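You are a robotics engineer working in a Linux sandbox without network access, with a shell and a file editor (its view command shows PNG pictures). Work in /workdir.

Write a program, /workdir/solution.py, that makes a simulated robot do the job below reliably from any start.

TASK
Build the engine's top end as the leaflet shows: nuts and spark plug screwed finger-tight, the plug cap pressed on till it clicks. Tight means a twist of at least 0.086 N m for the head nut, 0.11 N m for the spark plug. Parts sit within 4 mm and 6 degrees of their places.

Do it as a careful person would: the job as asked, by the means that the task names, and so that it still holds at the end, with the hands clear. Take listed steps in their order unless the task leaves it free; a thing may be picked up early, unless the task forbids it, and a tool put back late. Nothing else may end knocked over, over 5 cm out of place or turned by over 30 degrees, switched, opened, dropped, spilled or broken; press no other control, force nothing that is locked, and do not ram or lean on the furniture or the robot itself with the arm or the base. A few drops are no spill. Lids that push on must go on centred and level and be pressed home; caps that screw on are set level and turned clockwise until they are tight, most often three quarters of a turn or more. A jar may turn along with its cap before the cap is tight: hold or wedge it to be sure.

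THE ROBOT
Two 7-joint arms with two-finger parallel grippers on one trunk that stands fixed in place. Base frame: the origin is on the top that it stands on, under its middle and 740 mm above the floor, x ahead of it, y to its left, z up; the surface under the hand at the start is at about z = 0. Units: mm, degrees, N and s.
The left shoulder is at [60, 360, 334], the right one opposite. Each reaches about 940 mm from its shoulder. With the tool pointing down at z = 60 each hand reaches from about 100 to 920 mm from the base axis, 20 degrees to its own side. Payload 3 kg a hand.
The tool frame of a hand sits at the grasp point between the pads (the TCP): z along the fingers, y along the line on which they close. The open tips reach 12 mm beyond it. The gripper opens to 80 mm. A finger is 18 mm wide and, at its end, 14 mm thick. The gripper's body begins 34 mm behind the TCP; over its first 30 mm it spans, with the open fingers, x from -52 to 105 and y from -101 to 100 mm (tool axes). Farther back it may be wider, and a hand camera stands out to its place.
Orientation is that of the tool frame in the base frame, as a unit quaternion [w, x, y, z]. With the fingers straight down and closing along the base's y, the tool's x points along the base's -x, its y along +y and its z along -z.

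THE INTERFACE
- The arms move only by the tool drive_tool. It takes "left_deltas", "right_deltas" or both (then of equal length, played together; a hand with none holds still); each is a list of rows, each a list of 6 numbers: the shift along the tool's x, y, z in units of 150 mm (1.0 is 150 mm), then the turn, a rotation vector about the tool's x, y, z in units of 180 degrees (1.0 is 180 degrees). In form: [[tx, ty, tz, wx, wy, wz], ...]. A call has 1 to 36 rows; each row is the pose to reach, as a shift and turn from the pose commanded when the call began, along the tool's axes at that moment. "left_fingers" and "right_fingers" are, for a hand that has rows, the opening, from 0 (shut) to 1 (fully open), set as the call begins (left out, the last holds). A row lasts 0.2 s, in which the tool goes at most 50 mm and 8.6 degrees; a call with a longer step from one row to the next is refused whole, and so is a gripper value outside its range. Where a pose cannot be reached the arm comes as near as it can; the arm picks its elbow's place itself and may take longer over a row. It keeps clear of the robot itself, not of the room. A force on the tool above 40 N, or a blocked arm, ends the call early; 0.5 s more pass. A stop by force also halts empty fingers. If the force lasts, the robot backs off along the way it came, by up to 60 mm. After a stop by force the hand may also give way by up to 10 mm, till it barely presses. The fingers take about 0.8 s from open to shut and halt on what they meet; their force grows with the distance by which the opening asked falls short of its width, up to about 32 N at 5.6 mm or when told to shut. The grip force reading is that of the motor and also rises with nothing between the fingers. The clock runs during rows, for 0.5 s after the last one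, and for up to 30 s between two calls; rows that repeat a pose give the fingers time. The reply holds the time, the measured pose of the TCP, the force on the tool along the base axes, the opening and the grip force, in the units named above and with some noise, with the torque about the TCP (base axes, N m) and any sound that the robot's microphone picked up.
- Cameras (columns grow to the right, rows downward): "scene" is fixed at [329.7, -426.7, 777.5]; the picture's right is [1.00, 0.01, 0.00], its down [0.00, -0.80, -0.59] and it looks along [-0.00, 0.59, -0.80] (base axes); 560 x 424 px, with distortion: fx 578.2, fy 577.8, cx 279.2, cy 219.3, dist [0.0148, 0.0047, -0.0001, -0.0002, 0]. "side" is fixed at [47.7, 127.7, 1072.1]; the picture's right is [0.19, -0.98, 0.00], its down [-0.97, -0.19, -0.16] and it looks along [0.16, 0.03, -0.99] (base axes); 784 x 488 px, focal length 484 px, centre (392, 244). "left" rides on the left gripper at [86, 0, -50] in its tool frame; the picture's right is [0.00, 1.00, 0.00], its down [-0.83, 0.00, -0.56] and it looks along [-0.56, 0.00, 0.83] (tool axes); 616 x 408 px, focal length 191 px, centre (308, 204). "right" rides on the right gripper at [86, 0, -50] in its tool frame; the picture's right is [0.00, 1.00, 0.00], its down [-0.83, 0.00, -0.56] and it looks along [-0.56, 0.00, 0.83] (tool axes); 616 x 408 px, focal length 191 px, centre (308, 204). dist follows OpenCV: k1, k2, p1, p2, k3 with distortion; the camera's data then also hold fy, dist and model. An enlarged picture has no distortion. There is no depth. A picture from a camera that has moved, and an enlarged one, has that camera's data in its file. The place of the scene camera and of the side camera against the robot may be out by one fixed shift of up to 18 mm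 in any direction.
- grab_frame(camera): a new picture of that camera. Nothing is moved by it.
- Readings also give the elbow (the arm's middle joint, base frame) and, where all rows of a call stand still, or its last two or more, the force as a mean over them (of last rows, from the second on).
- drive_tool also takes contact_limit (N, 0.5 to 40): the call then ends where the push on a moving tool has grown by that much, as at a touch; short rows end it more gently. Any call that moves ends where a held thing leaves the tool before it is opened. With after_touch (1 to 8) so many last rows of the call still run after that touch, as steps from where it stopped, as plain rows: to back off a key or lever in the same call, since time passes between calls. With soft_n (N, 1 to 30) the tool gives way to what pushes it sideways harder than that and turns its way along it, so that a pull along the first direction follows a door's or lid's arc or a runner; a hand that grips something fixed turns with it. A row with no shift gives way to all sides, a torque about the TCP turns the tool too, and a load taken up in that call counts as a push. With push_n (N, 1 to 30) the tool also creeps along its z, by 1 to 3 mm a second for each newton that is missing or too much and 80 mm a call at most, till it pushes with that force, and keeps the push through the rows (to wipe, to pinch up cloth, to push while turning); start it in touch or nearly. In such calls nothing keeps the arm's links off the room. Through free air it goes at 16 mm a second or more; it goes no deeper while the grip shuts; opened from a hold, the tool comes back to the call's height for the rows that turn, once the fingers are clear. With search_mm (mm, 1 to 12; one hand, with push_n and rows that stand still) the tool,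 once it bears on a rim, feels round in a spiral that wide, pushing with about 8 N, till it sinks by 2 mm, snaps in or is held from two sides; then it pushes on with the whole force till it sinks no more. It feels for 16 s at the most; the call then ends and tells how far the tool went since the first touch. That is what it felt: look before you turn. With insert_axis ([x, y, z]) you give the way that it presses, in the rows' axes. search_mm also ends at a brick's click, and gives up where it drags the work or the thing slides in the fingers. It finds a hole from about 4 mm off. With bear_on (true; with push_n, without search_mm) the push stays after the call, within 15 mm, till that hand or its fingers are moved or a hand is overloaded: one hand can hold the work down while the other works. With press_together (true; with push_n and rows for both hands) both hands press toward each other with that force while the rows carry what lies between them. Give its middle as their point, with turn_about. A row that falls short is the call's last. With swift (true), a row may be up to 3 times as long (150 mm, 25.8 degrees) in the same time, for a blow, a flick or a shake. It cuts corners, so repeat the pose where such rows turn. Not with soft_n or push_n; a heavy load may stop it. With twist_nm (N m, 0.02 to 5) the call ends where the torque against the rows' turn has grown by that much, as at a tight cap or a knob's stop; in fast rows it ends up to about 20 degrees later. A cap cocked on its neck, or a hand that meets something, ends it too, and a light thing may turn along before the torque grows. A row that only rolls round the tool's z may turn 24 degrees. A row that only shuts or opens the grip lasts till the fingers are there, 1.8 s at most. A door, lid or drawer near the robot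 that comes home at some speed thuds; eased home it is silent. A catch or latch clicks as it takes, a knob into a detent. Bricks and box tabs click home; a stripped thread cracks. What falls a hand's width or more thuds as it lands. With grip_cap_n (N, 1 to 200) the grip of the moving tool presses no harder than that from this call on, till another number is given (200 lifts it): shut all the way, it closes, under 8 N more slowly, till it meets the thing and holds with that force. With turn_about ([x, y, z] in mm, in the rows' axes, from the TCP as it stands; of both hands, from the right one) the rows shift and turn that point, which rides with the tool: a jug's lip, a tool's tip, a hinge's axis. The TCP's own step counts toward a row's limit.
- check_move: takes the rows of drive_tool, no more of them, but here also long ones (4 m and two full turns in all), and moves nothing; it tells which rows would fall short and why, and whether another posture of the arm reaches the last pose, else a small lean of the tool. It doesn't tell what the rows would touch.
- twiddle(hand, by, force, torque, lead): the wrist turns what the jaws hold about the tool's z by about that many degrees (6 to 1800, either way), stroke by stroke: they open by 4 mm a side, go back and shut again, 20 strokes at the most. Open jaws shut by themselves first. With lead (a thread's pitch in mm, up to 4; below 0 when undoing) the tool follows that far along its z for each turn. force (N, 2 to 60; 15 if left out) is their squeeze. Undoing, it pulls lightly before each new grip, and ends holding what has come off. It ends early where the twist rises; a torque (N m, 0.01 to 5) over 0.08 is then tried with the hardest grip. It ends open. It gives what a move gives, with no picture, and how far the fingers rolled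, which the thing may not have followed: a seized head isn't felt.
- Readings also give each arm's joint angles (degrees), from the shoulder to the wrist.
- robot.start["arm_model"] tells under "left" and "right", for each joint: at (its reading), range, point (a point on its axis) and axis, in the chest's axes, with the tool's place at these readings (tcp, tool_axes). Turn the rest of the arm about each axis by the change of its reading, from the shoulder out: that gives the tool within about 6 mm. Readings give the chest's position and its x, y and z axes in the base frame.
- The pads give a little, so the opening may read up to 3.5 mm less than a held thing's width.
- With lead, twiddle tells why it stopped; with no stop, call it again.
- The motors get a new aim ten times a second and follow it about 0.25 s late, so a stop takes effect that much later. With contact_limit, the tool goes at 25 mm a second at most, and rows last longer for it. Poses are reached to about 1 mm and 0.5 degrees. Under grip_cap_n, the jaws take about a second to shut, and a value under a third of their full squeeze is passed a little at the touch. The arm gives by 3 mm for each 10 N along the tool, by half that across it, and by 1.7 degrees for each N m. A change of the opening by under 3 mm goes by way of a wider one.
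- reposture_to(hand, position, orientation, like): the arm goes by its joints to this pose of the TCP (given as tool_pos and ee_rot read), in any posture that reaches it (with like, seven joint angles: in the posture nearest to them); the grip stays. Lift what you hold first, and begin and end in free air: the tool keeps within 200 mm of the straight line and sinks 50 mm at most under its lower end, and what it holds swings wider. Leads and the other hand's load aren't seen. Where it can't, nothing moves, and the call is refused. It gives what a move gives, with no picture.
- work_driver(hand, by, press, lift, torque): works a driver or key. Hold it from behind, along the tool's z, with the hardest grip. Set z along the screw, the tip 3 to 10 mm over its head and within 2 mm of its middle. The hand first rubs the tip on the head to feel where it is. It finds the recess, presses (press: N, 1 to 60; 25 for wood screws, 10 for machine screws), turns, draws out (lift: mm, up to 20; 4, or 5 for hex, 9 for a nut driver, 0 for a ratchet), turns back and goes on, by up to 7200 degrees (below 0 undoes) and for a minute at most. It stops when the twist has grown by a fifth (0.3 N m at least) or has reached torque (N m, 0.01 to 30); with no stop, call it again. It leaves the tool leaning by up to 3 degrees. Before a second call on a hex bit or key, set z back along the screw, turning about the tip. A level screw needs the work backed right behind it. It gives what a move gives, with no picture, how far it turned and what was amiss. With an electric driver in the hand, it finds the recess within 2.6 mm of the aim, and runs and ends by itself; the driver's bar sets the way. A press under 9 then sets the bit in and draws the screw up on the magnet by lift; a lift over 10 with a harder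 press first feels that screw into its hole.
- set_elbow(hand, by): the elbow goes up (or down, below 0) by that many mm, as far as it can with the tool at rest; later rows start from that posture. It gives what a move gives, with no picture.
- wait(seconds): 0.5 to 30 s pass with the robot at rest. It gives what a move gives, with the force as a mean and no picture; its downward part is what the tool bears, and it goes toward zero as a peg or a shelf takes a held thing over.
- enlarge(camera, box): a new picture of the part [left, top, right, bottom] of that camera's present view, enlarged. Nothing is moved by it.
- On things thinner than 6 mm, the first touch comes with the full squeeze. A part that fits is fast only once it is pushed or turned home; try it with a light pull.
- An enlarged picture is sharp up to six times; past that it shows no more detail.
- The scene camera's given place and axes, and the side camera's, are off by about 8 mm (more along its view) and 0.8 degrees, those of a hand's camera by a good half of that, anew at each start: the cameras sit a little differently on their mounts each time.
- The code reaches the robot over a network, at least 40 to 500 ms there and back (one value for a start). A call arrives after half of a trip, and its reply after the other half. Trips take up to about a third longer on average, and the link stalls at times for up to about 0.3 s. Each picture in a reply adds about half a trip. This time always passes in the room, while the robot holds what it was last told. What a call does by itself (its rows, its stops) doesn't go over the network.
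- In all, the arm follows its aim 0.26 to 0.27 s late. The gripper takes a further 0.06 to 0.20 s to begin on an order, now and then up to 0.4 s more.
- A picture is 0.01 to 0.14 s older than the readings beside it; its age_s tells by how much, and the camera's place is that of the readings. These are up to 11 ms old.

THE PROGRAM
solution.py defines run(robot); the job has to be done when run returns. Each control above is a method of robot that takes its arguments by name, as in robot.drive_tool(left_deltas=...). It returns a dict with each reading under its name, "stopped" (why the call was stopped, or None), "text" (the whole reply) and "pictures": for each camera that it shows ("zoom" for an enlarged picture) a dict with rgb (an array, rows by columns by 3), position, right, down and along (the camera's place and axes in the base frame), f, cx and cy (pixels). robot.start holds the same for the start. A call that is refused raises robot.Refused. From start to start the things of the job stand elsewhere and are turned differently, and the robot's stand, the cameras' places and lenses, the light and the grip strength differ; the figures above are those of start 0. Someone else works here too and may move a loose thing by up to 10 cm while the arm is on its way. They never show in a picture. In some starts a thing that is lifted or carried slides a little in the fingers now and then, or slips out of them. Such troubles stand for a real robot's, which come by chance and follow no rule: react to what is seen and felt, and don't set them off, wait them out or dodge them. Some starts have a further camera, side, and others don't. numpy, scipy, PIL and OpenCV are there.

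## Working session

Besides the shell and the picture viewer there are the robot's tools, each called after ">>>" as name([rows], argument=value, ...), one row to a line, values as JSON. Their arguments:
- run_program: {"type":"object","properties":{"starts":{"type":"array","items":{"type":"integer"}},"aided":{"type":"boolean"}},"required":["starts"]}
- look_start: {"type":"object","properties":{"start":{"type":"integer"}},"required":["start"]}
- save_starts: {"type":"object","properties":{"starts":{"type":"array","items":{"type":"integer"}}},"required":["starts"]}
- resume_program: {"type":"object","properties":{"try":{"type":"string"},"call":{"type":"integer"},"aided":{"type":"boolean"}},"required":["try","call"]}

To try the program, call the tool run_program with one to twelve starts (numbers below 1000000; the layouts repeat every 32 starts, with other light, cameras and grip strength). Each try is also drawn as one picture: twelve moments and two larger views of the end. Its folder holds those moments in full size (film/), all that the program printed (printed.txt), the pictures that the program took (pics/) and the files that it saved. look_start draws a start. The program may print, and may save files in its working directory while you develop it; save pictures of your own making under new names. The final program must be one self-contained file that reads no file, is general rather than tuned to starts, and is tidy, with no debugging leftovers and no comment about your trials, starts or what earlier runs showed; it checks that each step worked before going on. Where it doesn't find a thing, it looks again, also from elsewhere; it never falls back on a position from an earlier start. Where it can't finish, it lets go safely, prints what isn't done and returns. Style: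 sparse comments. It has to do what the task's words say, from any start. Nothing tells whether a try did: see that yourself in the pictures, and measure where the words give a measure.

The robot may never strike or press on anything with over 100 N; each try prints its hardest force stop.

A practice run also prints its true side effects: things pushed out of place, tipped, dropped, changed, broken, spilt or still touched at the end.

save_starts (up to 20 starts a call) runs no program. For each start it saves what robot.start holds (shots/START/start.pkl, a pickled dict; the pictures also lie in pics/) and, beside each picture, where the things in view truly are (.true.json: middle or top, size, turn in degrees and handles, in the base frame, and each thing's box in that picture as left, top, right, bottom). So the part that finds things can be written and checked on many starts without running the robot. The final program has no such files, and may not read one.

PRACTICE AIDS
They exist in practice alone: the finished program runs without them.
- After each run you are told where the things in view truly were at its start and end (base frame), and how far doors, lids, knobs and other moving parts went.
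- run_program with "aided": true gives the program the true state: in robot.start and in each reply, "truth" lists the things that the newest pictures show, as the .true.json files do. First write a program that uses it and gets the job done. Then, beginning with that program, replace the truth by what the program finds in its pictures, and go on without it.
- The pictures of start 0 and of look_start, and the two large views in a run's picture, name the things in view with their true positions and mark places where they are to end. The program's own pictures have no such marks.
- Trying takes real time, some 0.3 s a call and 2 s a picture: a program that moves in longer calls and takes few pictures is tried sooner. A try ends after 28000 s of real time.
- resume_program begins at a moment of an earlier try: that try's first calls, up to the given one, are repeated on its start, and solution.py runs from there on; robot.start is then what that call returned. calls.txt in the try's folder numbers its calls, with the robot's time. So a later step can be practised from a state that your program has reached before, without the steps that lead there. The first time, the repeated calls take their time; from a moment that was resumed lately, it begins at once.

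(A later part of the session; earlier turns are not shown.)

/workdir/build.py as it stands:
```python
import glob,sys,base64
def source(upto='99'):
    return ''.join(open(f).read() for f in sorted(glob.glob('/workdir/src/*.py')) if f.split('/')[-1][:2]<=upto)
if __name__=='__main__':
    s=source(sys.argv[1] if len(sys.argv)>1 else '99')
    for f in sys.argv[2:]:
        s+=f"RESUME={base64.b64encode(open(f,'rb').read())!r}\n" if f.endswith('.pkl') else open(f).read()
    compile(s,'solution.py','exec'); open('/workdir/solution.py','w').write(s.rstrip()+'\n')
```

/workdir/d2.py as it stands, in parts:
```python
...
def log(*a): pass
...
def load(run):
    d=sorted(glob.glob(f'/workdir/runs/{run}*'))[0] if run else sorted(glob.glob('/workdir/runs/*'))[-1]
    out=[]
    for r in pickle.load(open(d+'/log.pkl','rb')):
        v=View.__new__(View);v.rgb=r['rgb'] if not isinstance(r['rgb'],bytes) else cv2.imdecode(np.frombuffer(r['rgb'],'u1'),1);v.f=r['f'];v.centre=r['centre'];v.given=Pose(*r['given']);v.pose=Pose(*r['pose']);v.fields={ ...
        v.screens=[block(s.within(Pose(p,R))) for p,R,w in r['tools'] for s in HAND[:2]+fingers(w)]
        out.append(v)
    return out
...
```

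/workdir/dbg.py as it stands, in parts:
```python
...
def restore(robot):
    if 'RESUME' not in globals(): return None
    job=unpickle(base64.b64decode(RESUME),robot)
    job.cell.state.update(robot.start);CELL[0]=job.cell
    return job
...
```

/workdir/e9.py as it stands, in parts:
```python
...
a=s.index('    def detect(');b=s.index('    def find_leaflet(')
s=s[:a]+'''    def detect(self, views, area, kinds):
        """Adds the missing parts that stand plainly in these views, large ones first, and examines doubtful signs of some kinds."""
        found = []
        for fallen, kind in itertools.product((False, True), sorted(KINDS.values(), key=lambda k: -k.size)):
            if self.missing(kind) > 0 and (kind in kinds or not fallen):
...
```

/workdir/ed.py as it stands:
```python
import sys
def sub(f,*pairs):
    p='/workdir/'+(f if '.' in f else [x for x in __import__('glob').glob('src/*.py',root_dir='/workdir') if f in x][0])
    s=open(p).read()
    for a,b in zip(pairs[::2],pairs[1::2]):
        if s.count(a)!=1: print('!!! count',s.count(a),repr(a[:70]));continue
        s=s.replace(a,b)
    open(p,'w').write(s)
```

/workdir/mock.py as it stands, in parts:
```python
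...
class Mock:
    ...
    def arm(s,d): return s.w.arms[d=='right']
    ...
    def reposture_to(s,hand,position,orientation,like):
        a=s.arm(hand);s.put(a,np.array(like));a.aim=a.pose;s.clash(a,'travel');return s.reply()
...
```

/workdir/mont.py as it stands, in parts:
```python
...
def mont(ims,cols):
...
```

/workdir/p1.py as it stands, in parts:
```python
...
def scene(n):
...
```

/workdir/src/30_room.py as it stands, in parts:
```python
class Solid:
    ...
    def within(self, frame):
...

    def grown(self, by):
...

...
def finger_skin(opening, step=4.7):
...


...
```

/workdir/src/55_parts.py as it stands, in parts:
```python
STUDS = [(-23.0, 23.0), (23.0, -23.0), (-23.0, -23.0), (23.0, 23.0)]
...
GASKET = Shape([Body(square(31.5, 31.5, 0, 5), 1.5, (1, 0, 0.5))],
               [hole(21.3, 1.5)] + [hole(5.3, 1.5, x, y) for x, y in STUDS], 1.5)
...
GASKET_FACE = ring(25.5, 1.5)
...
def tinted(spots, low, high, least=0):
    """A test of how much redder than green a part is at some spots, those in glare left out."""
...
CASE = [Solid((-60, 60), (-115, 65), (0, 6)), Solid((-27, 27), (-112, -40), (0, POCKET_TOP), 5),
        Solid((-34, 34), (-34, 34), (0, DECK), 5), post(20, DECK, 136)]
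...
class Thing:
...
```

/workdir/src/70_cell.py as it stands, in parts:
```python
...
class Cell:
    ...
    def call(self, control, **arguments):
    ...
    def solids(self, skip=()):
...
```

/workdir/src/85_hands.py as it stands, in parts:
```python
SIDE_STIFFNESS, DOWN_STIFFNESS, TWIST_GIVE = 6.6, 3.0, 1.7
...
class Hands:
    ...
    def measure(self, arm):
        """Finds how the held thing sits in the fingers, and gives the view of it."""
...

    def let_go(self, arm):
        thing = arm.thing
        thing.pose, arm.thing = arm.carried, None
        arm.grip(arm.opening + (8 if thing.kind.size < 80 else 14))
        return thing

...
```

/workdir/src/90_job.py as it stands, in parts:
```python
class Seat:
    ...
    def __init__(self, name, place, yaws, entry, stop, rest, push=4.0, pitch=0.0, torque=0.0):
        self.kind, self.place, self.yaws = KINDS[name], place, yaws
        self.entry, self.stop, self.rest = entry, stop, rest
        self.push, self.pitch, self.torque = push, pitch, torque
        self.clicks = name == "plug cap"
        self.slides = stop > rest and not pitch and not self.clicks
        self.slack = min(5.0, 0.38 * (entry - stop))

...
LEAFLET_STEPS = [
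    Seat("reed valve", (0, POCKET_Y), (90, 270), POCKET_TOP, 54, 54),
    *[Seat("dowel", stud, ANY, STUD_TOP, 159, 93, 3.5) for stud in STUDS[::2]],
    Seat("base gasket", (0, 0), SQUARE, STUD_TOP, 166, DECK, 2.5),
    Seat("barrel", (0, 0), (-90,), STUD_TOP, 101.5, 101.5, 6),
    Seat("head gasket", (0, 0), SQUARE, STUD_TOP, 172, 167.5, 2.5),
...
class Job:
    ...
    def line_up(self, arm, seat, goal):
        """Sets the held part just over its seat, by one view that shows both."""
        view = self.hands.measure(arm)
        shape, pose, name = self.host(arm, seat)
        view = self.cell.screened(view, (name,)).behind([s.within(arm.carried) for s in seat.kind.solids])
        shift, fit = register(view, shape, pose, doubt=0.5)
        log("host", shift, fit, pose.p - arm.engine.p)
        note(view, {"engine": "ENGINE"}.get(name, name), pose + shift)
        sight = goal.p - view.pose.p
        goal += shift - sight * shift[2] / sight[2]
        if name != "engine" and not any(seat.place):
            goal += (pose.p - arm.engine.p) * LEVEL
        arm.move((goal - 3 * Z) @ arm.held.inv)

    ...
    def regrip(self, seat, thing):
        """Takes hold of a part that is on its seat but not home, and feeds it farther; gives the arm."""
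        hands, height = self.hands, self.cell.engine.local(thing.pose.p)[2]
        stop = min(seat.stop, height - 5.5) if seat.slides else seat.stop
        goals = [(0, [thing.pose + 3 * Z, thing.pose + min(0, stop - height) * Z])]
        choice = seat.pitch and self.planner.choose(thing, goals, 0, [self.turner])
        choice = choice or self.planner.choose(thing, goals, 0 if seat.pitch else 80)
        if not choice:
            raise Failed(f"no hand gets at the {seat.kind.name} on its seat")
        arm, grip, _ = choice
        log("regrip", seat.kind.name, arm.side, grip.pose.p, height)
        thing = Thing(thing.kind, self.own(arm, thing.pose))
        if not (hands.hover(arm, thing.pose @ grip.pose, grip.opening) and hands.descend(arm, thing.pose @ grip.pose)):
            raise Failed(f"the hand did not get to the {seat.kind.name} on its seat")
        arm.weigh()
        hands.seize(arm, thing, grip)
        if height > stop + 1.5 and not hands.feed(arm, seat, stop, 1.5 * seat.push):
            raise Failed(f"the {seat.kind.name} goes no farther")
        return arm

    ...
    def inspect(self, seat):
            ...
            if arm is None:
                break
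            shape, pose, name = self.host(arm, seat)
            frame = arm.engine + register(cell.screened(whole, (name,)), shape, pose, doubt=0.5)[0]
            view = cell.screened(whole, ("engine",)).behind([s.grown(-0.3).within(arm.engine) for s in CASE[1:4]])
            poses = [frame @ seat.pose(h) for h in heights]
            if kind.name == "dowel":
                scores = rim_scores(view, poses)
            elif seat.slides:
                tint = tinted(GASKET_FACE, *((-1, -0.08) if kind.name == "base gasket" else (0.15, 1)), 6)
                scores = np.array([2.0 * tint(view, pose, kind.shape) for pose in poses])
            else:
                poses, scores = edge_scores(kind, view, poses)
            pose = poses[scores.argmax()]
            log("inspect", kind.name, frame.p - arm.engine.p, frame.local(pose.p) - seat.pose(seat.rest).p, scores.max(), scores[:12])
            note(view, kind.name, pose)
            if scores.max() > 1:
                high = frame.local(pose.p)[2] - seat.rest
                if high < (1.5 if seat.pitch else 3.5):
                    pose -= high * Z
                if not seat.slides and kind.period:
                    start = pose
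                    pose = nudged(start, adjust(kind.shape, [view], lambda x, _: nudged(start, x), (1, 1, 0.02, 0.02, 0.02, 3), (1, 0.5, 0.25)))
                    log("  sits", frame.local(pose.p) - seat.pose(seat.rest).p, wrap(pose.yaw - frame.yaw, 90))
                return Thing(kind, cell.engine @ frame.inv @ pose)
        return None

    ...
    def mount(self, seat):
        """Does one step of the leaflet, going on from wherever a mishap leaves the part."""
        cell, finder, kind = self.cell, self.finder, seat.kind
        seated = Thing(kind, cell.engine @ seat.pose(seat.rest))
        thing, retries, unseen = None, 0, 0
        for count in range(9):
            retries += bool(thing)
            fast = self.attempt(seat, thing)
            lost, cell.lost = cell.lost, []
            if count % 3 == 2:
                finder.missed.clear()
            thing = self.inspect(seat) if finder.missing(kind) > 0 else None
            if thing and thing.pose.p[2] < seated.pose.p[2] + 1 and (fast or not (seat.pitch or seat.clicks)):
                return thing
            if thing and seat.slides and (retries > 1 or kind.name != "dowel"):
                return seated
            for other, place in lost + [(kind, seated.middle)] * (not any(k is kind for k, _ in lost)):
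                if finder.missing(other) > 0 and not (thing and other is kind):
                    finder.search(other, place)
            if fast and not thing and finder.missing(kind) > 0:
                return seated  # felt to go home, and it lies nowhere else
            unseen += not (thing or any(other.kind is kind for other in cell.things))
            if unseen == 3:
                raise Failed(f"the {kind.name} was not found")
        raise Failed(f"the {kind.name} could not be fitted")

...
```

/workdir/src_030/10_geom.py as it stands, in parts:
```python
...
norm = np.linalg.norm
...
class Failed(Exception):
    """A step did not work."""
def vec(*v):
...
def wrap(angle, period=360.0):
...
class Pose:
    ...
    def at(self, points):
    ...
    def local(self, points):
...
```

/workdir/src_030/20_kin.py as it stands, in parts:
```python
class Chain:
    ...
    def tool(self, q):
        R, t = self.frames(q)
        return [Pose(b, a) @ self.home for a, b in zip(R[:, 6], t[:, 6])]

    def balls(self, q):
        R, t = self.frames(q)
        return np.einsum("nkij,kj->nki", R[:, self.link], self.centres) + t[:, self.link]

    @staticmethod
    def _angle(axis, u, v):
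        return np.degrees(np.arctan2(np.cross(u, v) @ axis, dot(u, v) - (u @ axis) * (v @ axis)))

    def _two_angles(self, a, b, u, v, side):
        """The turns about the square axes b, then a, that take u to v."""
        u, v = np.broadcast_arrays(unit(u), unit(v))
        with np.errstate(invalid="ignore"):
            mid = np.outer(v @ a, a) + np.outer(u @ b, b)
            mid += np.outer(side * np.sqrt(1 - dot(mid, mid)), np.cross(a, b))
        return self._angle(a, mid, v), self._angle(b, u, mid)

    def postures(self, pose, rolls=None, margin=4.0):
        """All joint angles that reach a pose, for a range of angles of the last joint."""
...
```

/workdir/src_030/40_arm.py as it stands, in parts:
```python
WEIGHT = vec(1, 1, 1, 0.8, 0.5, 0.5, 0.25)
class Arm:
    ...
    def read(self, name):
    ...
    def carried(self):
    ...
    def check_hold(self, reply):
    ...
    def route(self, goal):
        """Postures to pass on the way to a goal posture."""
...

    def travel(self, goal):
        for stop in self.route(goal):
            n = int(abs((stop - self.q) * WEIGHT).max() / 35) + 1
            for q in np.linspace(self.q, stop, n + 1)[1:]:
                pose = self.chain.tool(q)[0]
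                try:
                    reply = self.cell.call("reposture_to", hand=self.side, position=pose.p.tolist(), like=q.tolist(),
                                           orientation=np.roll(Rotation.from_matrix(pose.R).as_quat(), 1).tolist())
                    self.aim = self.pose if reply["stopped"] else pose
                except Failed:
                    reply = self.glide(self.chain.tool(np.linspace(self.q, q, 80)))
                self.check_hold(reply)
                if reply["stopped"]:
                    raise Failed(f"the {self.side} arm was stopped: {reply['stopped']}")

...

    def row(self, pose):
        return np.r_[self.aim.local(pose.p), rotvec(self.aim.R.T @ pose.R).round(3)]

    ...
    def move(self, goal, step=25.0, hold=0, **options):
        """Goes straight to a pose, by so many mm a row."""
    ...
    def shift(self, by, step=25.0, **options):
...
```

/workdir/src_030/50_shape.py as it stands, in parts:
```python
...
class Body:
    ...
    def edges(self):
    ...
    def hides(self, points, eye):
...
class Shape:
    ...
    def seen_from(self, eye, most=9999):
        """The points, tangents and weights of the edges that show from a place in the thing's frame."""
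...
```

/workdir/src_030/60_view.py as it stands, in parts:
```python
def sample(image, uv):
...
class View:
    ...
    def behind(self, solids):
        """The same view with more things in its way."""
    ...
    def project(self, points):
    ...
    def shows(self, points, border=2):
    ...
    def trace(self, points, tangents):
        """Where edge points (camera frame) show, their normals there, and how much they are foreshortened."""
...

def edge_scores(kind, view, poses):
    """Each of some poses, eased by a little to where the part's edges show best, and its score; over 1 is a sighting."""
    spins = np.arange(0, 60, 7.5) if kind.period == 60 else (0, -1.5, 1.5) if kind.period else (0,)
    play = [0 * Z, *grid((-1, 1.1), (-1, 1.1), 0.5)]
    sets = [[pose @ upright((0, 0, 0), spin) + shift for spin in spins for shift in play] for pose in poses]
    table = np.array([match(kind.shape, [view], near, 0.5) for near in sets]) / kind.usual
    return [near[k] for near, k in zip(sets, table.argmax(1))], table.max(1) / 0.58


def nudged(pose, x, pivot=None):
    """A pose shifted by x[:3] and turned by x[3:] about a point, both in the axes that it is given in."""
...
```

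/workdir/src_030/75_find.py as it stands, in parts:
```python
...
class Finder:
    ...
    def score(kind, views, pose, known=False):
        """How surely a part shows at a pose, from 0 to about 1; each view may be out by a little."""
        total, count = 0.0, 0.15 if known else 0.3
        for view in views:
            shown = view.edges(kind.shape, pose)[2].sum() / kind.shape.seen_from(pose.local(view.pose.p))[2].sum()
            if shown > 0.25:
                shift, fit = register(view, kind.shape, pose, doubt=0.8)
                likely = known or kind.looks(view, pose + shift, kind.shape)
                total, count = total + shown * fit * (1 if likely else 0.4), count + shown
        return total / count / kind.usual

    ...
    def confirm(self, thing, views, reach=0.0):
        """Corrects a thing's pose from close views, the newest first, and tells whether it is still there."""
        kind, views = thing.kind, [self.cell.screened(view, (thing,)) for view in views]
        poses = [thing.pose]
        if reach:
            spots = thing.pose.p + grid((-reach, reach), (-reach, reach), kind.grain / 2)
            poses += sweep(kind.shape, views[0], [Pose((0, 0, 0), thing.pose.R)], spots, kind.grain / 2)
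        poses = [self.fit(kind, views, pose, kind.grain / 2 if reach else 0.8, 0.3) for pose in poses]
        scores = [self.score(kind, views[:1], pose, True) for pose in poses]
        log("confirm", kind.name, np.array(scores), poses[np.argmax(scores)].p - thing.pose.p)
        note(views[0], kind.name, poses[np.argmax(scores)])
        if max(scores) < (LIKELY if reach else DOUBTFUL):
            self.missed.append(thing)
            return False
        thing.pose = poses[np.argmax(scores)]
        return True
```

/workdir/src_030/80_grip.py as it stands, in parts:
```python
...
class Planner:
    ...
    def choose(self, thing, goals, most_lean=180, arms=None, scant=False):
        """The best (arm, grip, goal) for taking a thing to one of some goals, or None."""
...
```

```bash
cd /workdir && ls runs/030_start196/*.pkl && grep -n "base gasket" -A12 runs/030_start196/log.txt | sed -n 14,50p | cut -c1-200; sed -n 228,240p runs/030_start196/calls.txt
```

```text
runs/030_start196/ck_113_1.pkl
runs/030_start196/ck_161_2.pkl
runs/030_start196/ck_219_3.pkl
runs/030_start196/ck_266_4.pkl
runs/030_start196/ck_75_0.pkl
runs/030_start196/log.pkl
21-[75 130s p17] checkpoint 0
22-[75 130s p17] ===== reed valve real 388 cpu 99 mem 228
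23-[75 130s p17] take reed valve left 0.00 [ 0. -0. 47.] 39 [-100.59 -269.03   -0.19] 0.00
24-[84 162s p18] confirm reed valve [0.84 0.84] [0.86 0.07 0.03]
25-[87 166s p19] confirm reed valve [0.71] [-0.14  0.15  0.37]
26-[89 169s p19] gripped 23.50 [-0.4 -0.7  0.9] [ 0.27  0.43 47.15]
27-[97 186s p20] in hand [ 0.42 -1.2  -0.46] [ 1.01 -0.41 -0.4 ] 0.99 23.50
28-[97 186s p20] host [0.2  0.2  0.13] 0.49 [0. 0. 0.]
29-[109 200s p20] fed 0 0.86 [  0.43  -0.42 -28.14] [-1.4   0.75  6.28]
30-[113 207s p21] inspect reed valve [0.03 0.25 0.1 ] [ 0.5  0.  -0. ] 2.06 [2.05 2.06 1.93 1.06 0.95 0.91 0.87 0.73 0.46 0.29 0.22 0.16]
31-[113 207s p21]   sits [ 0.41 -0.12 -0.  ] 0.98
32-[113 207s p21] truth []
--
57:[219 358s p29] ===== base gasket real 671 cpu 122 mem 228
58:[219 358s p29] take base gasket left 10.00 [-28.   0.   9.] 77 [-75.52 245.09  18.28] 0.00
59:[229 376s p30] confirm base gasket [0.93 0.93] [ 0.44 -0.22  0.23]
60:[232 379s p31] confirm base gasket [0.78] [0.03 0.   0.03]
61-[234 382s p31] gripped 61.90 [-0.03 -0.81  0.27] [29.42 -0.09  4.23]
62-[237 386s p31] REFUSED reposture_to was refused: it found no way there; nothing moved {'position': array([559.58, 425.65, 293.65]), 'like': array([-38.81, -13.97,  39.39, 147.51,  82.58,   8.36, -4
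63-[246 404s p32] in hand [ 0.94 -0.14 -0.1 ] [ 0.05 -0.19  0.19] 0.73 61.90
64-[246 404s p32]   slid? [ 0.92 -0.14 -0.07] [ 0.06 -0.19  0.2 ] 0.73
65-[246 404s p32] host [ 0.08 -0.02 -0.02] 0.44 [0. 0. 0.]
66-[259 421s p32] fed 0 -0.26 [ -0.92  -0.47 -40.26] [ 0.43 -0.21 -0.47]
67:[266 435s p33] inspect base gasket [0.27 0.12 0.16] [ 0.  0. -1.] 2.00 [2. 2. 2. 2. 2. 2. 2. 2. 2. 2. 2. 2.]
68-[266 435s p33] truth []
69-[266 435s p33] checkpoint 4
70-[266 435s p33] ===== barrel real 758 cpu 125 mem 228
71-[266 435s p33] take barrel right 0.00 [ 0.  0. 68.] 80 [ 56.25 173.84   0.17] 0.00
72-[277 464s p34] confirm barrel [1.02 1.02] [-0.98 -0.81  0.38]
73-[280 468s p35] confirm barrel [0.78] [0.23 0.11 0.46]
74-[282 471s p35] gripped 65.80 [ 0.83 -0.69 -0.66] [-0.24  0.57 67.55]
75-[290 482s p36] in hand [ 0.93  0.41 -0.17] [-0.03  0.09 -0.01] 0.96 65.80
76-[290 482s p36] host [0.02 0.13 0.04] 0.57 [0. 0. 0.]
77-[306 509s p36] caught 0 9.14 [ -0.18   0.24 -95.36] [0.61 0.92 8.37]
78-[344 544s p36] not fed 8.63
79-[346 545s p37] in hand [0.94 0.62 0.09] [-0.24  0.89 -0.04] 0.76 65.80
228 375.5 s drive_tool
229 375.7 s enlarge
230 377.1 s drive_tool
231 379.4 s drive_tool
232 379.6 s enlarge
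233 380.7 s drive_tool
234 382.5 s drive_tool
235 384.2 s drive_tool
236 385.8 s reposture_to
237 390.9 s drive_tool
238 394.0 s drive_tool
239 396.1 s reposture_to
240 397.8 s reposture_to
```

```bash
cd /workdir && cp -r src src_031 && cat > e1.py <<'E'
def run(robot):
    job=restore(robot);cell=job.cell;a=cell.arms[0];a.aim=a.pose
    def hop(q,like=True):
        pose=a.chain.tool(q)[0]
        try:
            r=robot.reposture_to(hand='left',position=pose.p.tolist(),orientation=np.roll(Rotation.from_matrix(pose.R).as_quat(),1).tolist(),**({'like':list(map(float,q))} if like else {}))
            cell.state.update(r);print('ok',q.round(),a.q,a.pose.p,r['stopped'],r['time_s']);return True
        except robot.Refused as e: print('no',q.round(),pose.p.round(),str(e)[:100]);return False
    q0=a.q;goal=vec(-38.81,-13.97,39.39,147.51,82.58,8.36,-45)
    print(q0,a.pose.p)
    hop(goal);
    for k in (0.5,0.25,0.1,0.03):
        if hop(q0+k*(goal-q0)): break
    for k in range(8):
        q=a.q
        if abs(q-goal).max()<3: break
        for s in (1,0.5,0.25,0.1,0.03):
            if hop(q+s*(goal-q)): break
        else: break
E
python3 build.py 99 dbg.py c4.py e1.py runs/030_start196/ck_219_3.pkl
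```

```text
(no output)
```

>>> resume_program(try="030_start196", call=236)

```text
start 196: the program ran to its end; ended at 394 s after 12 calls; force stops 0; side effects: te base gasket is still touched; picture: runs/031_start196/film.png
truly, at the start (base frame, mm): hollow dowel middle [207.0, -209.0, 8.0], turned 112.0 degrees; hollow dowel middle [197.0, 135.0, 8.0], turned 107.0 degrees; base gasket middle [245.0, 400.0, 19.0], turned -90.0 degrees; head gasket middle [245.0, 300.0, 19.0], turned -90.0 degrees; cylinder barrel middle [376.0, 317.0, 33.0], turned -1.0 degrees; cylinder head middle [385.0, 449.0, 12.0], turned 138.0 degrees; reed valve middle [220.0, -114.0, 25.0], turned 112.0 degrees; head nut middle [392.0, 89.0, 9.0], turned -115.0 degrees; head nut middle [432.0, 61.0, 9.0], turned 51.0 degrees; head nut middle [117.0, 4.0, 9.0], turned -158.0 degrees; head nut middle [103.0, -68.0, 9.0], turned -177.0 degrees; spark plug middle [385.0, -108.0, 40.0], turned 28.0 degrees; plug cap middle [208.0, 83.0, 25.0], turned 62.0 degrees; top end leaflet middle [597.0, 127.0, 133.0], turned -94.0 degrees; damper leaflet middle [584.0, -515.0, 133.0], turned -90.0 degrees
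truly, at the end (base frame, mm): hollow dowel middle [298.0, 178.0, 101.0], turned -158.0 degrees; hollow dowel middle [297.0, 132.0, 101.0], turned 47.0 degrees; base gasket middle [543.0, 410.0, 275.0], turned 114.0 degrees; head gasket middle [245.0, 300.0, 19.0], turned -90.0 degrees; cylinder barrel middle [376.0, 317.0, 33.0], turned -1.0 degrees; cylinder head middle [385.0, 449.0, 12.0], turned 138.0 degrees; reed valve middle [320.0, 70.0, 79.0], turned -89.0 degrees; head nut middle [392.0, 89.0, 9.0], turned -115.0 degrees; head nut middle [432.0, 61.0, 9.0], turned 51.0 degrees; head nut middle [117.0, 4.0, 9.0], turned -158.0 degrees; head nut middle [103.0, -68.0, 9.0], turned -177.0 degrees; spark plug middle [385.0, -108.0, 40.0], turned 28.0 degrees; plug cap middle [208.0, 83.0, 25.0], turned 62.0 degrees; top end leaflet middle [597.0, 127.0, 133.0], turned -94.0 degrees
[-47.5  14.1  46.2 162.6 149.  -20.2  29. ] [216.8 399.5  71.6]
no [-39. -14.  39. 148.  83.   8. -45.] [560. 426. 294.] it found no way there; nothing moved
no [-43.   0.  43. 155. 116.  -6.  -8.] [419. 460. 138.] it found no way there; nothing moved
ok [-45.   7.  44. 159. 132. -13.  10.] [-47.1   7.2  46.9 159.4 129.5 -13.2  14. ] [319.3 441.8  88.3] None 387.6
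no [-39. -14.  39. 148.  83.   8. -45.] [560. 426. 294.] it found no way there; nothing moved
no [-43.  -3.  43. 153. 106.  -2. -16.] [463. 459. 171.] it found no way there; nothing moved
ok [-45.   2.  45. 156. 118.  -8.  -1.] [-46.    1.6  46.3 157.1 115.2  -7.5   2.2] [394.9 457.  122.3] None 389.2
no [-39. -14.  39. 148.  83.   8. -45.] [560. 426. 294.] it found no way there; nothing moved
no [-42.  -6.  43. 152.  99.   0. -21.] [492. 453. 199.] it found no way there; nothing moved
ok [-44.  -2.  45. 155. 107.  -4. -10.] [-46.2  -2.2  46.5 154.4 108.1  -3.6 -10.8] [446.6 458.8 157.3] None 390.8
no [-39. -14.  39. 148.  83.   8. -45.] [560. 426. 294.] it found no way there; nothing moved
ok [-43.  -8.  43. 151.  95.   2. -28.] [-40.3  -7.9  40.8 151.   95.3   2.2 -27.8] [511.9 448.9 221.2] None 392.4
ok [-39. -14.  39. 148.  83.   8. -45.] [-38.9 -13.9  39.5 147.5  82.4   8.4 -44.7] [559.7 425.7 293.5] None 393.7
```

```bash
cd /workdir && python3 - <<'E'
from ed import sub
s=open('src/40_arm.py').read()
a=s.index('    def travel(self, goal):');b=s.index('    def row(self, pose):')
s=s[:a]+'''    def hop(self, goal, halvings=3):
        """Goes by the joints to a posture, in halves if that is refused; False if the arm takes up another one."""
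        pose = self.chain.tool(goal)[0]
        try:
            reply = self.cell.call("reposture_to", hand=self.side, position=pose.p.tolist(), like=goal.tolist(),
                                   orientation=np.roll(Rotation.from_matrix(pose.R).as_quat(), 1).tolist())
            self.aim = self.pose if reply["stopped"] else pose
        except Failed:
            if halvings:
                return self.hop((self.q + goal) / 2, halvings - 1) and self.hop(goal, halvings - 1)
            reply = self.move(pose, contact_limit=12)
        self.check_hold(reply)
        if reply["stopped"]:
            raise Failed(f"the {self.side} arm was stopped: {reply['stopped']}")
        return abs((self.q - goal) * WEIGHT).max() < 15

    def travel(self, goal):
        for _ in range(3):
            stops = [self.q] + self.route(goal)
            if all(self.hop(q) for a, b in zip(stops, stops[1:]) for q in np.linspace(a, b, int(abs((b - a) * WEIGHT).max() / 35) + 2)[1:]):
                return
            log("astray from the route", self.q, goal)
        if norm(self.pose.p - self.chain.tool(goal)[0].p) > 20:
            raise Failed(f"the {self.side} arm does not keep to its way")

'''+s[b:]
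open('src/40_arm.py','w').write(s)
sub('75_','''    @staticmethod
    def score(kind, views, pose, known=False):''','''    @staticmethod
    def shown(kind, view, pose):
        """The share of a part's edges that nothing hides."""
        return view.edges(kind.shape, pose)[2].sum() / kind.shape.seen_from(pose.local(view.pose.p))[2].sum()

    def score(self, kind, views, pose, known=False):''',
'''            shown = view.edges(kind.shape, pose)[2].sum() / kind.shape.seen_from(pose.local(view.pose.p))[2].sum()
''','''            shown = self.shown(kind, view, pose)
''',
'''        poses = [thing.pose]
        if reach:''','''        if self.shown(kind, views[0], thing.pose) < 0.3:
            log("hidden", kind.name)
            return True
        poses = [thing.pose]
        if reach:''',
'''and tells whether it is still there."""''','''and tells whether it may still be there."""''')
E
P=0,0,105 S=110 python3 v4.py 030_start196:32 030_start201:33 030_start223:36 030_start206:47 030_start205:34 030_start197:37 030_start220:53 030_start196:36
```

```text
(no output)
```

View /workdir/v/a.png

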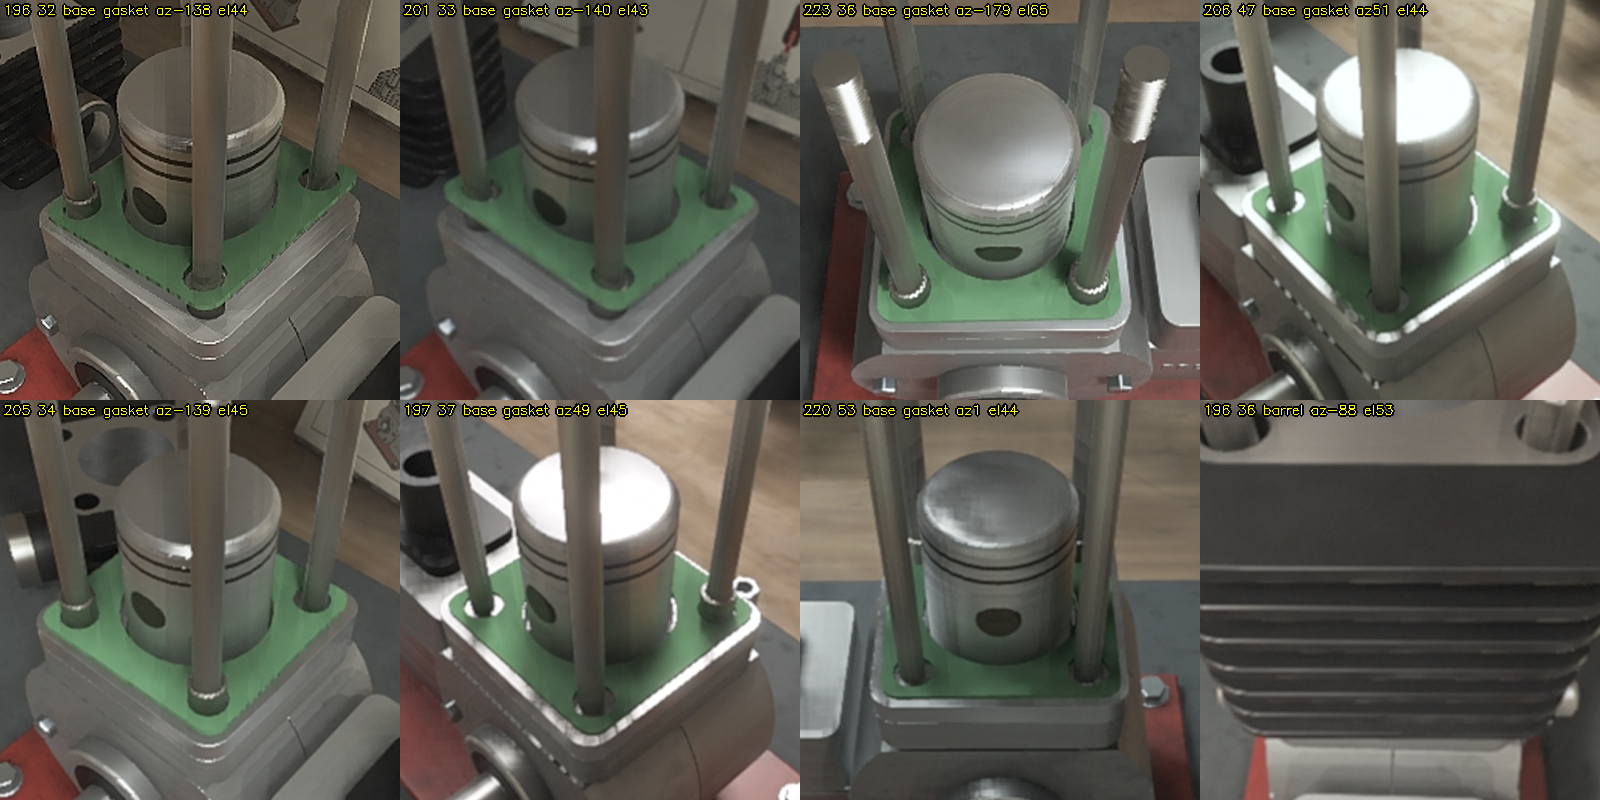

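```bash
cd /workdir && cat src/50_shape.py | sed -n 1,91p; cat src/10_geom.py | sed -n 1,30p
```

```text
def ring(radius, z, x=0.0, y=0.0, sides=0):
    n = sides or int(np.clip(radius * 3, 16, 40))
    a = np.arange(n) * 2 * np.pi / n
    r = radius / np.cos(np.pi / n) ** (1.0 if sides else 0.7)
    return np.c_[x + r * np.cos(a), y + r * np.sin(a), np.full(n, z)]


def square(half_x, half_y, z, corner=0.0, x=0.0, y=0.0):
    a = np.radians(np.linspace(0, 90, 6) if corner else [45])
    return np.vstack([np.c_[x + sx * (half_x - corner) + corner * np.cos(a + k * np.pi / 2),
                            y + sy * (half_y - corner) + corner * np.sin(a + k * np.pi / 2), np.full(len(a), z)]
                      for k, (sx, sy) in enumerate(((1, 1), (-1, 1), (-1, -1), (1, -1)))])


class Body:
    """A convex body between a lower and an upper outline; `show` weighs its top rim, sides and bottom rim."""

    def __init__(self, low, high, show=(1, 1, 1), frame=Pose()):
        if np.isscalar(high):
            high = np.c_[low[:, :2], np.full(len(low), high)]
        self.low, self.high, self.show = frame.at(low), frame.at(high), show
        self.up = frame.R[:, 2]
        self.sides = unit(np.cross(np.roll(self.low, -1, 0) - self.low, self.high - self.low))
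        self.normals = np.vstack([self.sides, self.up, -self.up])
        self.offsets = dot(self.normals, np.vstack([self.low, self.high[0], self.low[0]]))
        self.corners = np.vstack([self.low, self.high])
        self.centre = self.corners.mean(0)
        self.radius = norm(self.corners - self.centre, axis=1).max()

    def edges(self):
        up, before = np.tile(self.up, (len(self.low), 1)), np.roll(self.sides, 1, 0)
        return [(self.high, np.roll(self.high, -1, 0), self.sides, up, self.show[0]),
                (self.low, self.high, self.sides, before, self.show[1]),
                (self.low, np.roll(self.low, -1, 0), self.sides, -up, self.show[2])]

    def hides(self, points, eye):
        way, to = points - eye, self.centre - eye
        hidden = (to @ to - self.radius ** 2) * dot(way, way) < (way @ to) ** 2
        if hidden.any():
            depth = self.normals @ points[hidden].T - self.offsets[:, None] + 0.25
            rate = self.normals @ -way[hidden].T
            rate[abs(rate) < 1e-9] = 1e-9
            t = -depth / rate
            hidden[hidden] = np.where(rate < 0, t, 0).max(0) < np.where(rate > 0, t, 1).min(0)
        return hidden


def block(solid):
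    return Body(square(*solid.half[:2], -solid.half[2], 0.98 * solid.corner), solid.half[2], frame=solid.pose)


class Shape:
    """The edges of a thing: those of its bodies, and marks (outline, weight, facing) on their faces."""

    def __init__(self, bodies, marks=(), step=1.0):
        self.bodies = bodies
        edges = [e for b in bodies for e in b.edges()]
        edges += [(m, np.roll(m, -1, 0), *[np.tile(facing, (len(m), 1))] * 2, w) for m, w, facing in marks]
        rows = []
        for starts, ends, lefts, rights, weight in edges:
            for a, b, n, m in zip(starts, ends, lefts, rights) if weight else ():
                count = int(np.ceil(norm(b - a) / step))
                sharp = not 0.9 < n @ m < 1 - 1e-9
                rows += [np.r_[a + (b - a) * (k + 0.5) / count, unit(b - a), n, m, sharp, weight * norm(b - a) / count]
                         for k in range(count)]
        rows = np.array(rows)
        self.points, self.tangents, self.lefts, self.rights = np.split(rows[:, :12], 4, 1)
        self.sharp, self.weights = rows[:, 12] > 0, rows[:, 13]

    def seen_from(self, eye, most=9999):
        """The points, tangents and weights of the edges that show from a place in the thing's frame."""
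        left, right = dot(eye - self.points, self.lefts) > 0, dot(eye - self.points, self.rights) > 0
        k = np.flatnonzero(np.where(self.sharp, left | right, left != right))
        k = k[::len(k) // most + 1]
        for body in self.bodies:
            k = k[~body.hides(self.points[k], eye)]
        return self.points[k], self.tangents[k], self.weights[k]


def rod(radius, z0, z1, show=(1, 1, 1), x=0.0, y=0.0, sides=0, frame=Pose()):
    return Body(ring(radius, z0, x, y, sides), z1, show, frame)


def cone(r0, z0, r1, z1, show=(1, 1, 1)):
    return Body(ring(r0, z0), ring(r0, z1) * vec(r1 / r0, r1 / r0, 1), show)


def hole(radius, z, x=0.0, y=0.0, weight=1.0):
    return ring(radius, z, x, y), weight, Z


"""Builds the top end of a two-stroke engine in the order of its leaflet. Units: mm, degrees, N."""
import contextlib
import copy
import functools
import itertools

import cv2
import numpy as np
from scipy import ndimage
from scipy.optimize import least_squares
from scipy.spatial import ConvexHull
from scipy.spatial.transform import Rotation

X, Y, Z = np.eye(3)
DOWN = np.diag([-1.0, 1.0, -1.0])
norm = np.linalg.norm
cv2.setNumThreads(1)


class Failed(Exception):
    """A step did not work."""


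def vec(*v):
    return np.array(v, float)


def unit(v):
    return v / np.maximum(norm(v, axis=-1, keepdims=True), 1e-9)
```

```bash
cd /workdir && cat > q4.py <<'E'
from d2 import *
RIM=GASKET.points[abs(GASKET.points[:,:2]).max(1)>30][::3]*vec(1,1,0)
def lift(view,pose):
    planes=np.array([(a/23,b/23,h) for a in range(-5,6) for b in range(-5,6) for h in range(abs(a)+abs(b),12-abs(a)-abs(b))])
    z=planes@np.c_[RIM[:,:2],np.ones(len(RIM))].T
    points=pose.at(RIM*vec(0.94,1.06)[:,None,None,None]+(z[...,None]+1)*Z)
    r,g,b=np.moveaxis(sample(view.rgb,view.project(points))+3.0,-1,0)
    green=(g>1.17*r)&(g>1.05*b)
    shown=view.shows(points.reshape(-1,3)).reshape(green.shape).all(0)
    fits=((green[0]&~green[1])*shown).sum(1)/(shown.sum(1)+1)
    tops=planes[:,2]+23*abs(planes[:,:2]).sum(1)
    k=(fits-0.01*tops).argmax()
    return tops[k],fits[k],fits[0] if 0 else fits[tops.argmin()],planes[k]*(23,23,1)
for d in sorted(glob.glob('runs/0[23]*/log.pkl')):
    if d<'runs/024': continue
    V=load(d.split('/')[1])
    for i,v in enumerate(V):
        if v.rec['tag']!='base gasket' or 'E' not in v.rec: continue
        E=Pose(*v.rec['E'])
        for n,p,R in v.rec['items']:
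            P=Pose(p,R);l=E.local(p)
            if n=='base gasket' and norm(l[:2])<4 and l[2]<150:
                w=v.behind([s.grown(-0.3).within(E) for s in CASE[1:4]+CASE[7:11]])
                t=time.time();r=lift(w,P+Z*(100-l[2]));e=E.local(v.pose.p)
                print(d[5:17],i,'az %.0f'%np.degrees(np.arctan2(e[1],e[0])),'top %.0f fit %.2f flat %.2f'%r[:3],r[3],'%.1fs'%(time.time()-t))
E
OMP_NUM_THREADS=1 python3 q4.py
```

```text
024_start17/ 30 az -140 top 0 fit 0.96 flat 0.96 [0. 0. 0.] 0.2s
024_start2/l 31 az -142 top 2 fit 0.97 flat 0.87 [0. 0. 2.] 0.2s
024_start21/ 30 az -142 top 8 fit 0.98 flat 0.63 [0. 3. 5.] 0.2s
024_start23/ 31 az -32 top 0 fit 0.97 flat 0.97 [0. 0. 0.] 0.1s
024_start23/ 56 az -49 top 0 fit 0.96 flat 0.96 [0. 0. 0.] 0.1s
024_start23/ 79 az -51 top 0 fit 0.94 flat 0.94 [0. 0. 0.] 0.1s
024_start23/ 102 az -150 top 0 fit 0.96 flat 0.96 [0. 0. 0.] 0.1s
024_start24/ 32 az 1 top 0 fit 0.93 flat 0.93 [0. 0. 0.] 0.1s
024_start24/ 59 az -32 top 2 fit 0.91 flat 0.88 [0. 1. 1.] 0.1s
024_start24/ 82 az -48 top 9 fit 0.99 flat 0.71 [-4.  0.  5.] 0.1s
024_start25/ 29 az -45 top 0 fit 0.00 flat 0.00 [0. 0. 0.] 0.2s
024_start26/ 43 az -137 top 0 fit 0.96 flat 0.96 [0. 0. 0.] 0.2s
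024_start3/l 43 az -32 top 0 fit 0.99 flat 0.99 [0. 0. 0.] 0.1s
024_start7/l 30 az -137 top 8 fit 0.96 flat 0.41 [-3.  1.  4.] 0.1s
026_start103 33 az -142 top 0 fit 0.97 flat 0.97 [0. 0. 0.] 0.2s
027_start130 28 az -139 top 8 fit 0.99 flat 0.30 [-3.  1.  4.] 0.1s
027_start131 32 az 50 top 2 fit 0.91 flat 0.85 [0. 1. 1.] 0.2s
027_start134 31 az -139 top 0 fit 0.95 flat 0.95 [0. 0. 0.] 0.2s
027_start149 28 az -149 top 1 fit 0.96 flat 0.95 [0. 0. 1.] 0.1s
030_start196 32 az -138 top 7 fit 0.96 flat 0.25 [ 0. -2.  5.] 0.2s
030_start197 37 az 49 top 0 fit 0.94 flat 0.94 [0. 0. 0.] 0.1s
030_start201 33 az -140 top 8 fit 0.99 flat 0.27 [-2.  1.  5.] 0.1s
030_start205 34 az -139 top 2 fit 0.97 flat 0.94 [1. 0. 1.] 0.2s
030_start206 47 az 51 top 0 fit 0.98 flat 0.98 [0. 0. 0.] 0.1s
030_start220 53 az 1 top 0 fit 0.92 flat 0.92 [0. 0. 0.] 0.1s
030_start223 36 az -179 top 1 fit 0.97 flat 0.95 [0. 0. 1.] 0.1s
```

```bash
cd /workdir && python3 - <<'E'
from ed import sub
sub('60_','''def edge_scores(kind, view, poses):''','''def sheet_scores(view, poses):
    """How well the green ends at the base gasket's outline, at any tilt, with its highest corner at each of some poses."""
    rim, scores = GASKET.points[abs(GASKET.points).max(1) > 30][::3, :2], []
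    for k, pose in enumerate(poses):
        tilts = np.array([t for t in itertools.product(range(-5, 6), repeat=2) if np.abs(t).sum() <= min(k / 2, 5)])
        heights = 1 + tilts @ rim.T / STUDS[-1][0] - abs(tilts).sum(1)[:, None]
        points = np.array([pose.at(np.c_[scale * rim, 0 * rim[:, 0]] + heights[..., None] * Z) for scale in (0.94, 1.06)])
        r, g, b = np.moveaxis(sample(view.rgb, view.project(points)) + 3.0, -1, 0)
        inside, outside = (g > 1.17 * r) & (g > 1.05 * b)
        shown = view.shows(points.reshape(-1, 3)).reshape(g.shape).all(0)
        scores.append(((inside & ~outside & shown).sum(1) / (shown.sum(1) + 1)).max() - 0.006 * k)
    return np.array(scores) / 0.45


def edge_scores(kind, view, poses):''')
sub('90_','''            elif seat.slides:
                tint = tinted(GASKET_FACE, *((-1, -0.08) if kind.name == "base gasket" else (0.15, 1)), 6)
                scores = np.array([2.0 * tint(view, pose, kind.shape) for pose in poses])
''','''            elif seat.hangs:
                scores = sheet_scores(view.behind([s.within(arm.engine) for s in CASE[7:11]]), poses)
            elif seat.slides:
                scores = np.array([2.0 * tinted(GASKET_FACE, 0.15, 1, 6)(view, pose, kind.shape) for pose in poses])
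''',
'''                if high < (1.5 if seat.pitch else 3.5):
                    pose -= high * Z
''','''                if high < (1.5 if seat.pitch else 3.5):
                    pose -= high * Z
                elif seat.hangs and high < 12:
                    pose += (7.3 - high) * Z
''',
'''        self.clicks = name == "plug cap"
''','''        self.clicks, self.hangs = name == "plug cap", name == "base gasket"
''',
'''        stop = min(seat.stop, height - 5.5) if seat.slides else seat.stop
''','''        stop = height if seat.hangs else min(seat.stop, height - 5.5) if seat.slides else seat.stop
''',
'''        if not choice:
            raise Failed(f"no hand gets at the {seat.kind.name} on its seat")
''','''        if not choice:
            self.planner.barred.clear()
            raise Failed(f"no hand gets at the {seat.kind.name} on its seat")
''',
'''        if height > stop + 1.5 and not hands.feed''','''        if seat.hangs:
            self.planner.barred.append((arm, arm.pose))
            hands.centre(arm)
        elif height > stop + 1.5 and not hands.feed''',
'''"""Takes hold of a part that is on its seat but not home, and feeds it farther; gives the arm."""''',
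'''"""Takes hold of a part that is on its seat but not home, and feeds it farther or centres it to drop; gives the arm."""''',
'''(retries > 1 or kind.name != "dowel")''','''(retries > 3 or kind.name == "head gasket")''',
'''                self.hands.measure(arm)
            if self.hands.feed''','''                self.hands.measure(arm)
                arm.move(nudged(arm.aim, wrap(goal[0].yaw - arm.carried.yaw) * vec(0, 0, 0, 0, 0, 1), arm.carried.p))
            if self.hands.feed''')
sub('85_','''    def let_go(self, arm):''','''    def centre(self, arm):
        """Sets the held thing midway between what stops it on all sides."""
        for way in arm.engine.R.T[:2]:
            ends = []
            for side in (way, -way):
                for _ in range(10):
                    if side @ arm.force < -3:
                        break
                    arm.shift(0.6 * side, hold=2)
                    trace(arm, "centre", 0, None)
                ends.append(way @ (arm.aim.p + arm.force / SIDE_STIFFNESS))
            arm.shift(way * (np.mean(ends) - way @ arm.aim.p), hold=2)
            log("centred", np.ptp(ends), arm.engine.local(arm.carried.p), arm.force)

    def let_go(self, arm):''')
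E
cat > q4.py <<'E'
from d2 import *
for d in sorted(glob.glob('runs/0[23]*/log.pkl')):
    if d<'runs/024': continue
    V=load(d.split('/')[1])
    for i,v in enumerate(V):
        if v.rec['tag']!='base gasket' or 'E' not in v.rec: continue
        E=Pose(*v.rec['E'])
        for n,p,R in v.rec['items']:
            P=Pose(p,R);l=E.local(p)
            if n=='base gasket' and norm(l[:2])<4 and l[2]<150:
                w=v.behind([s.grown(-0.3).within(E) for s in CASE[1:4]+CASE[7:11]])
                t=time.time();r=sheet_scores(w,[P+Z*(h-l[2]) for h in np.arange(99,140)]);e=E.local(v.pose.p)
                print(d[5:17],i,r.argmax()-1,r[:13],'%.1fs'%(time.time()-t))
E
OMP_NUM_THREADS=1 python3 q4.py
cat > q5.py <<'E'
exec(open('p1.py').read().split("if __name__=='__main__'")[0])
for n in (0,4,9,11,19,29,31):
    job,cell=scene(n);seat=LEAFLET_STEPS[3]
    cell.things=[t for t in cell.things if t.kind.name not in('reed valve','dowel','base gasket')]
    for s in LEAFLET_STEPS[:3]: cell.fixed[s.kind.name]=cell.fixed.get(s.kind.name,[])+Thing(s.kind,cell.engine@s.pose(s.rest)).solids()
    th=Thing(seat.kind,cell.engine@seat.pose(107.3))
    for k in range(4):
        t=time.time();c=job.planner.choose(th,[(0,[th.pose+3*Z,th.pose])],80)
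        if not c: print(n,None);break
        tool=th.pose@c[1].pose;print(n,c[0].side,c[1].pose.p,tool.R[:,2],tool.at(finger_skin(63))[:,2].min(),time.time()-t);job.planner.barred.append((c[0],tool))
E
OMP_NUM_THREADS=1 python3 q5.py
```

```text
024_start17/ 30 0 [1.92 2.13 2.11 2.1  2.08 2.04 1.92 1.85 1.72 1.69 1.62 1.46 1.31] 1.3s
024_start2/l 31 2 [1.91 1.93 2.05 2.13 2.11 2.1  2.01 1.93 1.83 1.71 1.65 1.51 1.3 ] 1.1s
024_start21/ 30 8 [1.32 1.39 1.48 1.61 1.81 1.74 1.92 1.88 1.9  2.05 2.03 2.02 2.01] 1.1s
024_start23/ 31 0 [2.11 2.15 2.14 2.13 2.08 2.02 1.95 1.85 1.7  1.63 1.62 1.55 1.37] 0.8s
024_start23/ 56 0 [1.94 2.13 2.11 2.1  2.09 2.04 1.92 1.77 1.69 1.66 1.52 1.55 1.34] 0.9s
024_start23/ 79 -1 [2.09 2.07 2.06 2.05 2.02 1.85 1.7  1.64 1.63 1.44 1.43 1.28 1.16] 0.8s
024_start23/ 102 2 [1.92 2.13 2.08 2.13 2.06 2.04 1.88 1.82 1.73 1.66 1.59 1.58 1.42] 0.8s
024_start24/ 32 2 [1.06 2.06 2.05 2.07 2.06 2.05 2.03 2.02 2.01 1.99 1.98 1.97 1.95] 0.8s
024_start24/ 59 9 [1.69 1.93 1.89 1.99 1.97 1.99 1.95 1.93 1.92 1.91 2.03 2.02 2.01] 0.8s
024_start24/ 82 9 [1.5  1.57 1.72 1.88 1.86 1.93 1.92 1.91 1.92 1.91 2.06 2.05 2.03] 0.9s
024_start25/ 29 -1 [ 0.   -0.01 -0.03 -0.04 -0.05 -0.07 -0.08 -0.09 -0.11 -0.12 -0.13 -0.15 -0.16] 1.2s
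024_start26/ 43 1 [1.92 2.13 2.14 2.1  2.08 2.05 1.86 1.72 1.7  1.53 1.53 1.42 1.18] 0.8s
024_start3/l 43 0 [2.09 2.18 2.14 2.15 2.11 2.1  1.92 1.88 1.75 1.66 1.63 1.42 1.29] 0.9s
024_start7/l 30 8 [0.71 0.89 1.02 1.08 1.21 1.52 1.76 1.94 2.01 2.02 2.01 1.8  1.57] 0.8s
026_start103 33 -1 [2.17 2.15 2.14 2.1  2.08 1.87 1.76 1.51 1.58 1.37 1.28 1.2  1.13] 0.8s
027_start130 28 8 [0.48 0.66 0.76 0.83 1.01 1.06 1.66 1.93 1.95 2.07 2.06 2.02 1.98] 0.7s
027_start131 32 2 [1.67 1.88 1.95 1.99 1.92 1.82 1.64 1.63 1.53 1.57 1.45 1.43 1.34] 0.8s
027_start134 31 0 [2.03 2.1  2.08 2.07 2.05 1.77 1.76 1.68 1.59 1.38 1.36 1.21 1.09] 0.9s
027_start149 28 1 [2.03 2.1  2.11 2.1  2.1  2.02 1.89 1.8  1.72 1.66 1.56 1.55 1.42] 1.0s
030_start196 32 7 [0.44 0.54 0.6  0.73 0.87 0.95 1.33 1.91 2.03 2.02 2.02 2.01 1.87] 0.9s
030_start197 37 -1 [2.09 2.07 2.06 2.02 1.96 1.74 1.67 1.66 1.48 1.53 1.38 1.39 1.27] 1.1s
030_start201 33 8 [0.51 0.58 0.79 0.94 1.22 1.06 1.13 1.76 2.03 2.07 2.06 2.02 1.89] 0.7s
030_start205 34 2 [1.94 2.07 2.11 2.13 2.08 2.07 1.92 1.9  1.73 1.79 1.57 1.43 1.27] 0.8s
030_start206 47 0 [2.14 2.15 2.14 2.1  2.05 1.83 1.73 1.69 1.57 1.53 1.49 1.44 1.29] 1.1s
030_start220 53 -1 [2.05 2.03 2.02 2.01 1.99 1.98 1.97 1.95 1.9  1.93 1.91 1.9  1.92] 1.0s
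030_start223 36 1 [2.05 2.1  2.13 2.11 2.12 2.09 2.07 1.95 1.84 1.86 1.75 1.67 1.56] 1.1s
0 right [28.  0.  9.] [-0.64  0.   -0.77] 101.32237819539341 3.8466053009033203
0 right [ 0. 28.  9.] [-0.   -0.64 -0.77] 101.32237819539341 3.8299145698547363
0 left [28.  0.  9.] [-0.64  0.   -0.77] 101.32237819539341 3.8882296085357666
0 left [  0. -28.   9.] [ 0.    0.64 -0.77] 101.32237819539341 3.3558509349823
4 right [28.  0.  9.] [-0.77  0.   -0.64] 101.69214869569072 5.655850410461426
4 left [28.  0.  9.] [-0.64  0.   -0.77] 101.32237819539341 5.514979839324951
4 right [ 0. 28.  9.] [-0.   -0.64 -0.77] 101.32237819539341 5.217739105224609
4 left [  0. -28.   9.] [ 0.    0.64 -0.77] 101.32237819539341 5.162690162658691
9 left [28.  0.  9.] [-0.64  0.   -0.77] 101.32237819539341 5.763636589050293
9 right [28.  0.  9.] [-0.64  0.   -0.77] 101.32237819539341 5.662101984024048
9 left [  0. -28.   9.] [ 0.    0.64 -0.77] 101.32237819539341 5.468291997909546
9 right [ 0. 28.  9.] [-0.   -0.64 -0.77] 101.32237819539341 5.323137521743774
11 left [28.  0.  9.] [-0.77  0.   -0.64] 101.69214869569072 4.391901016235352
11 right [  0. -28.   9.] [ 0.    0.64 -0.77] 101.32237819539341 3.2049949169158936
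11 left [ 0. 28.  9.] [-0.   -0.64 -0.77] 101.32237819539341 3.459874153137207
11 left [  0. -28.   9.] [ 0.    0.64 -0.77] 101.32237819539341 4.242198705673218
19 left [28.  0.  9.] [-0.64  0.   -0.77] 101.32237819539341 4.578777551651001
19 left [ 0. 28.  9.] [-0.   -0.77 -0.64] 101.69214869569072 5.028155088424683
19 left [-28.   0.   9.] [ 0.64 -0.   -0.77] 101.32237819539341 5.165966987609863
19 left [  0. -28.   9.] [ 0.    0.64 -0.77] 101.32237819539341 4.956291913986206
29 left [ 0. 28.  9.] [-0.   -0.77 -0.64] 101.69214869569072 5.01578164100647
29 left [28.  0.  9.] [-0.64  0.   -0.77] 101.32237819539341 4.821668386459351
29 left [-28.   0.   9.] [ 0.64 -0.   -0.77] 101.32237819539341 4.640214681625366
29 left [  0. -28.   9.] [ 0.    0.64 -0.77] 101.32237819539341 4.462775945663452
31 right [28.  0.  9.] [-0.64  0.   -0.77] 101.32237819539341 5.31445837020874
31 left [28.  0.  9.] [-0.64  0.   -0.77] 101.32237819539341 5.099622011184692
31 left [  0. -28.   9.] [ 0.    0.64 -0.77] 101.32237819539341 4.096670389175415
31 right [ 0. 28.  9.] [-0.   -0.64 -0.77] 101.32237819539341 5.731029510498047
```

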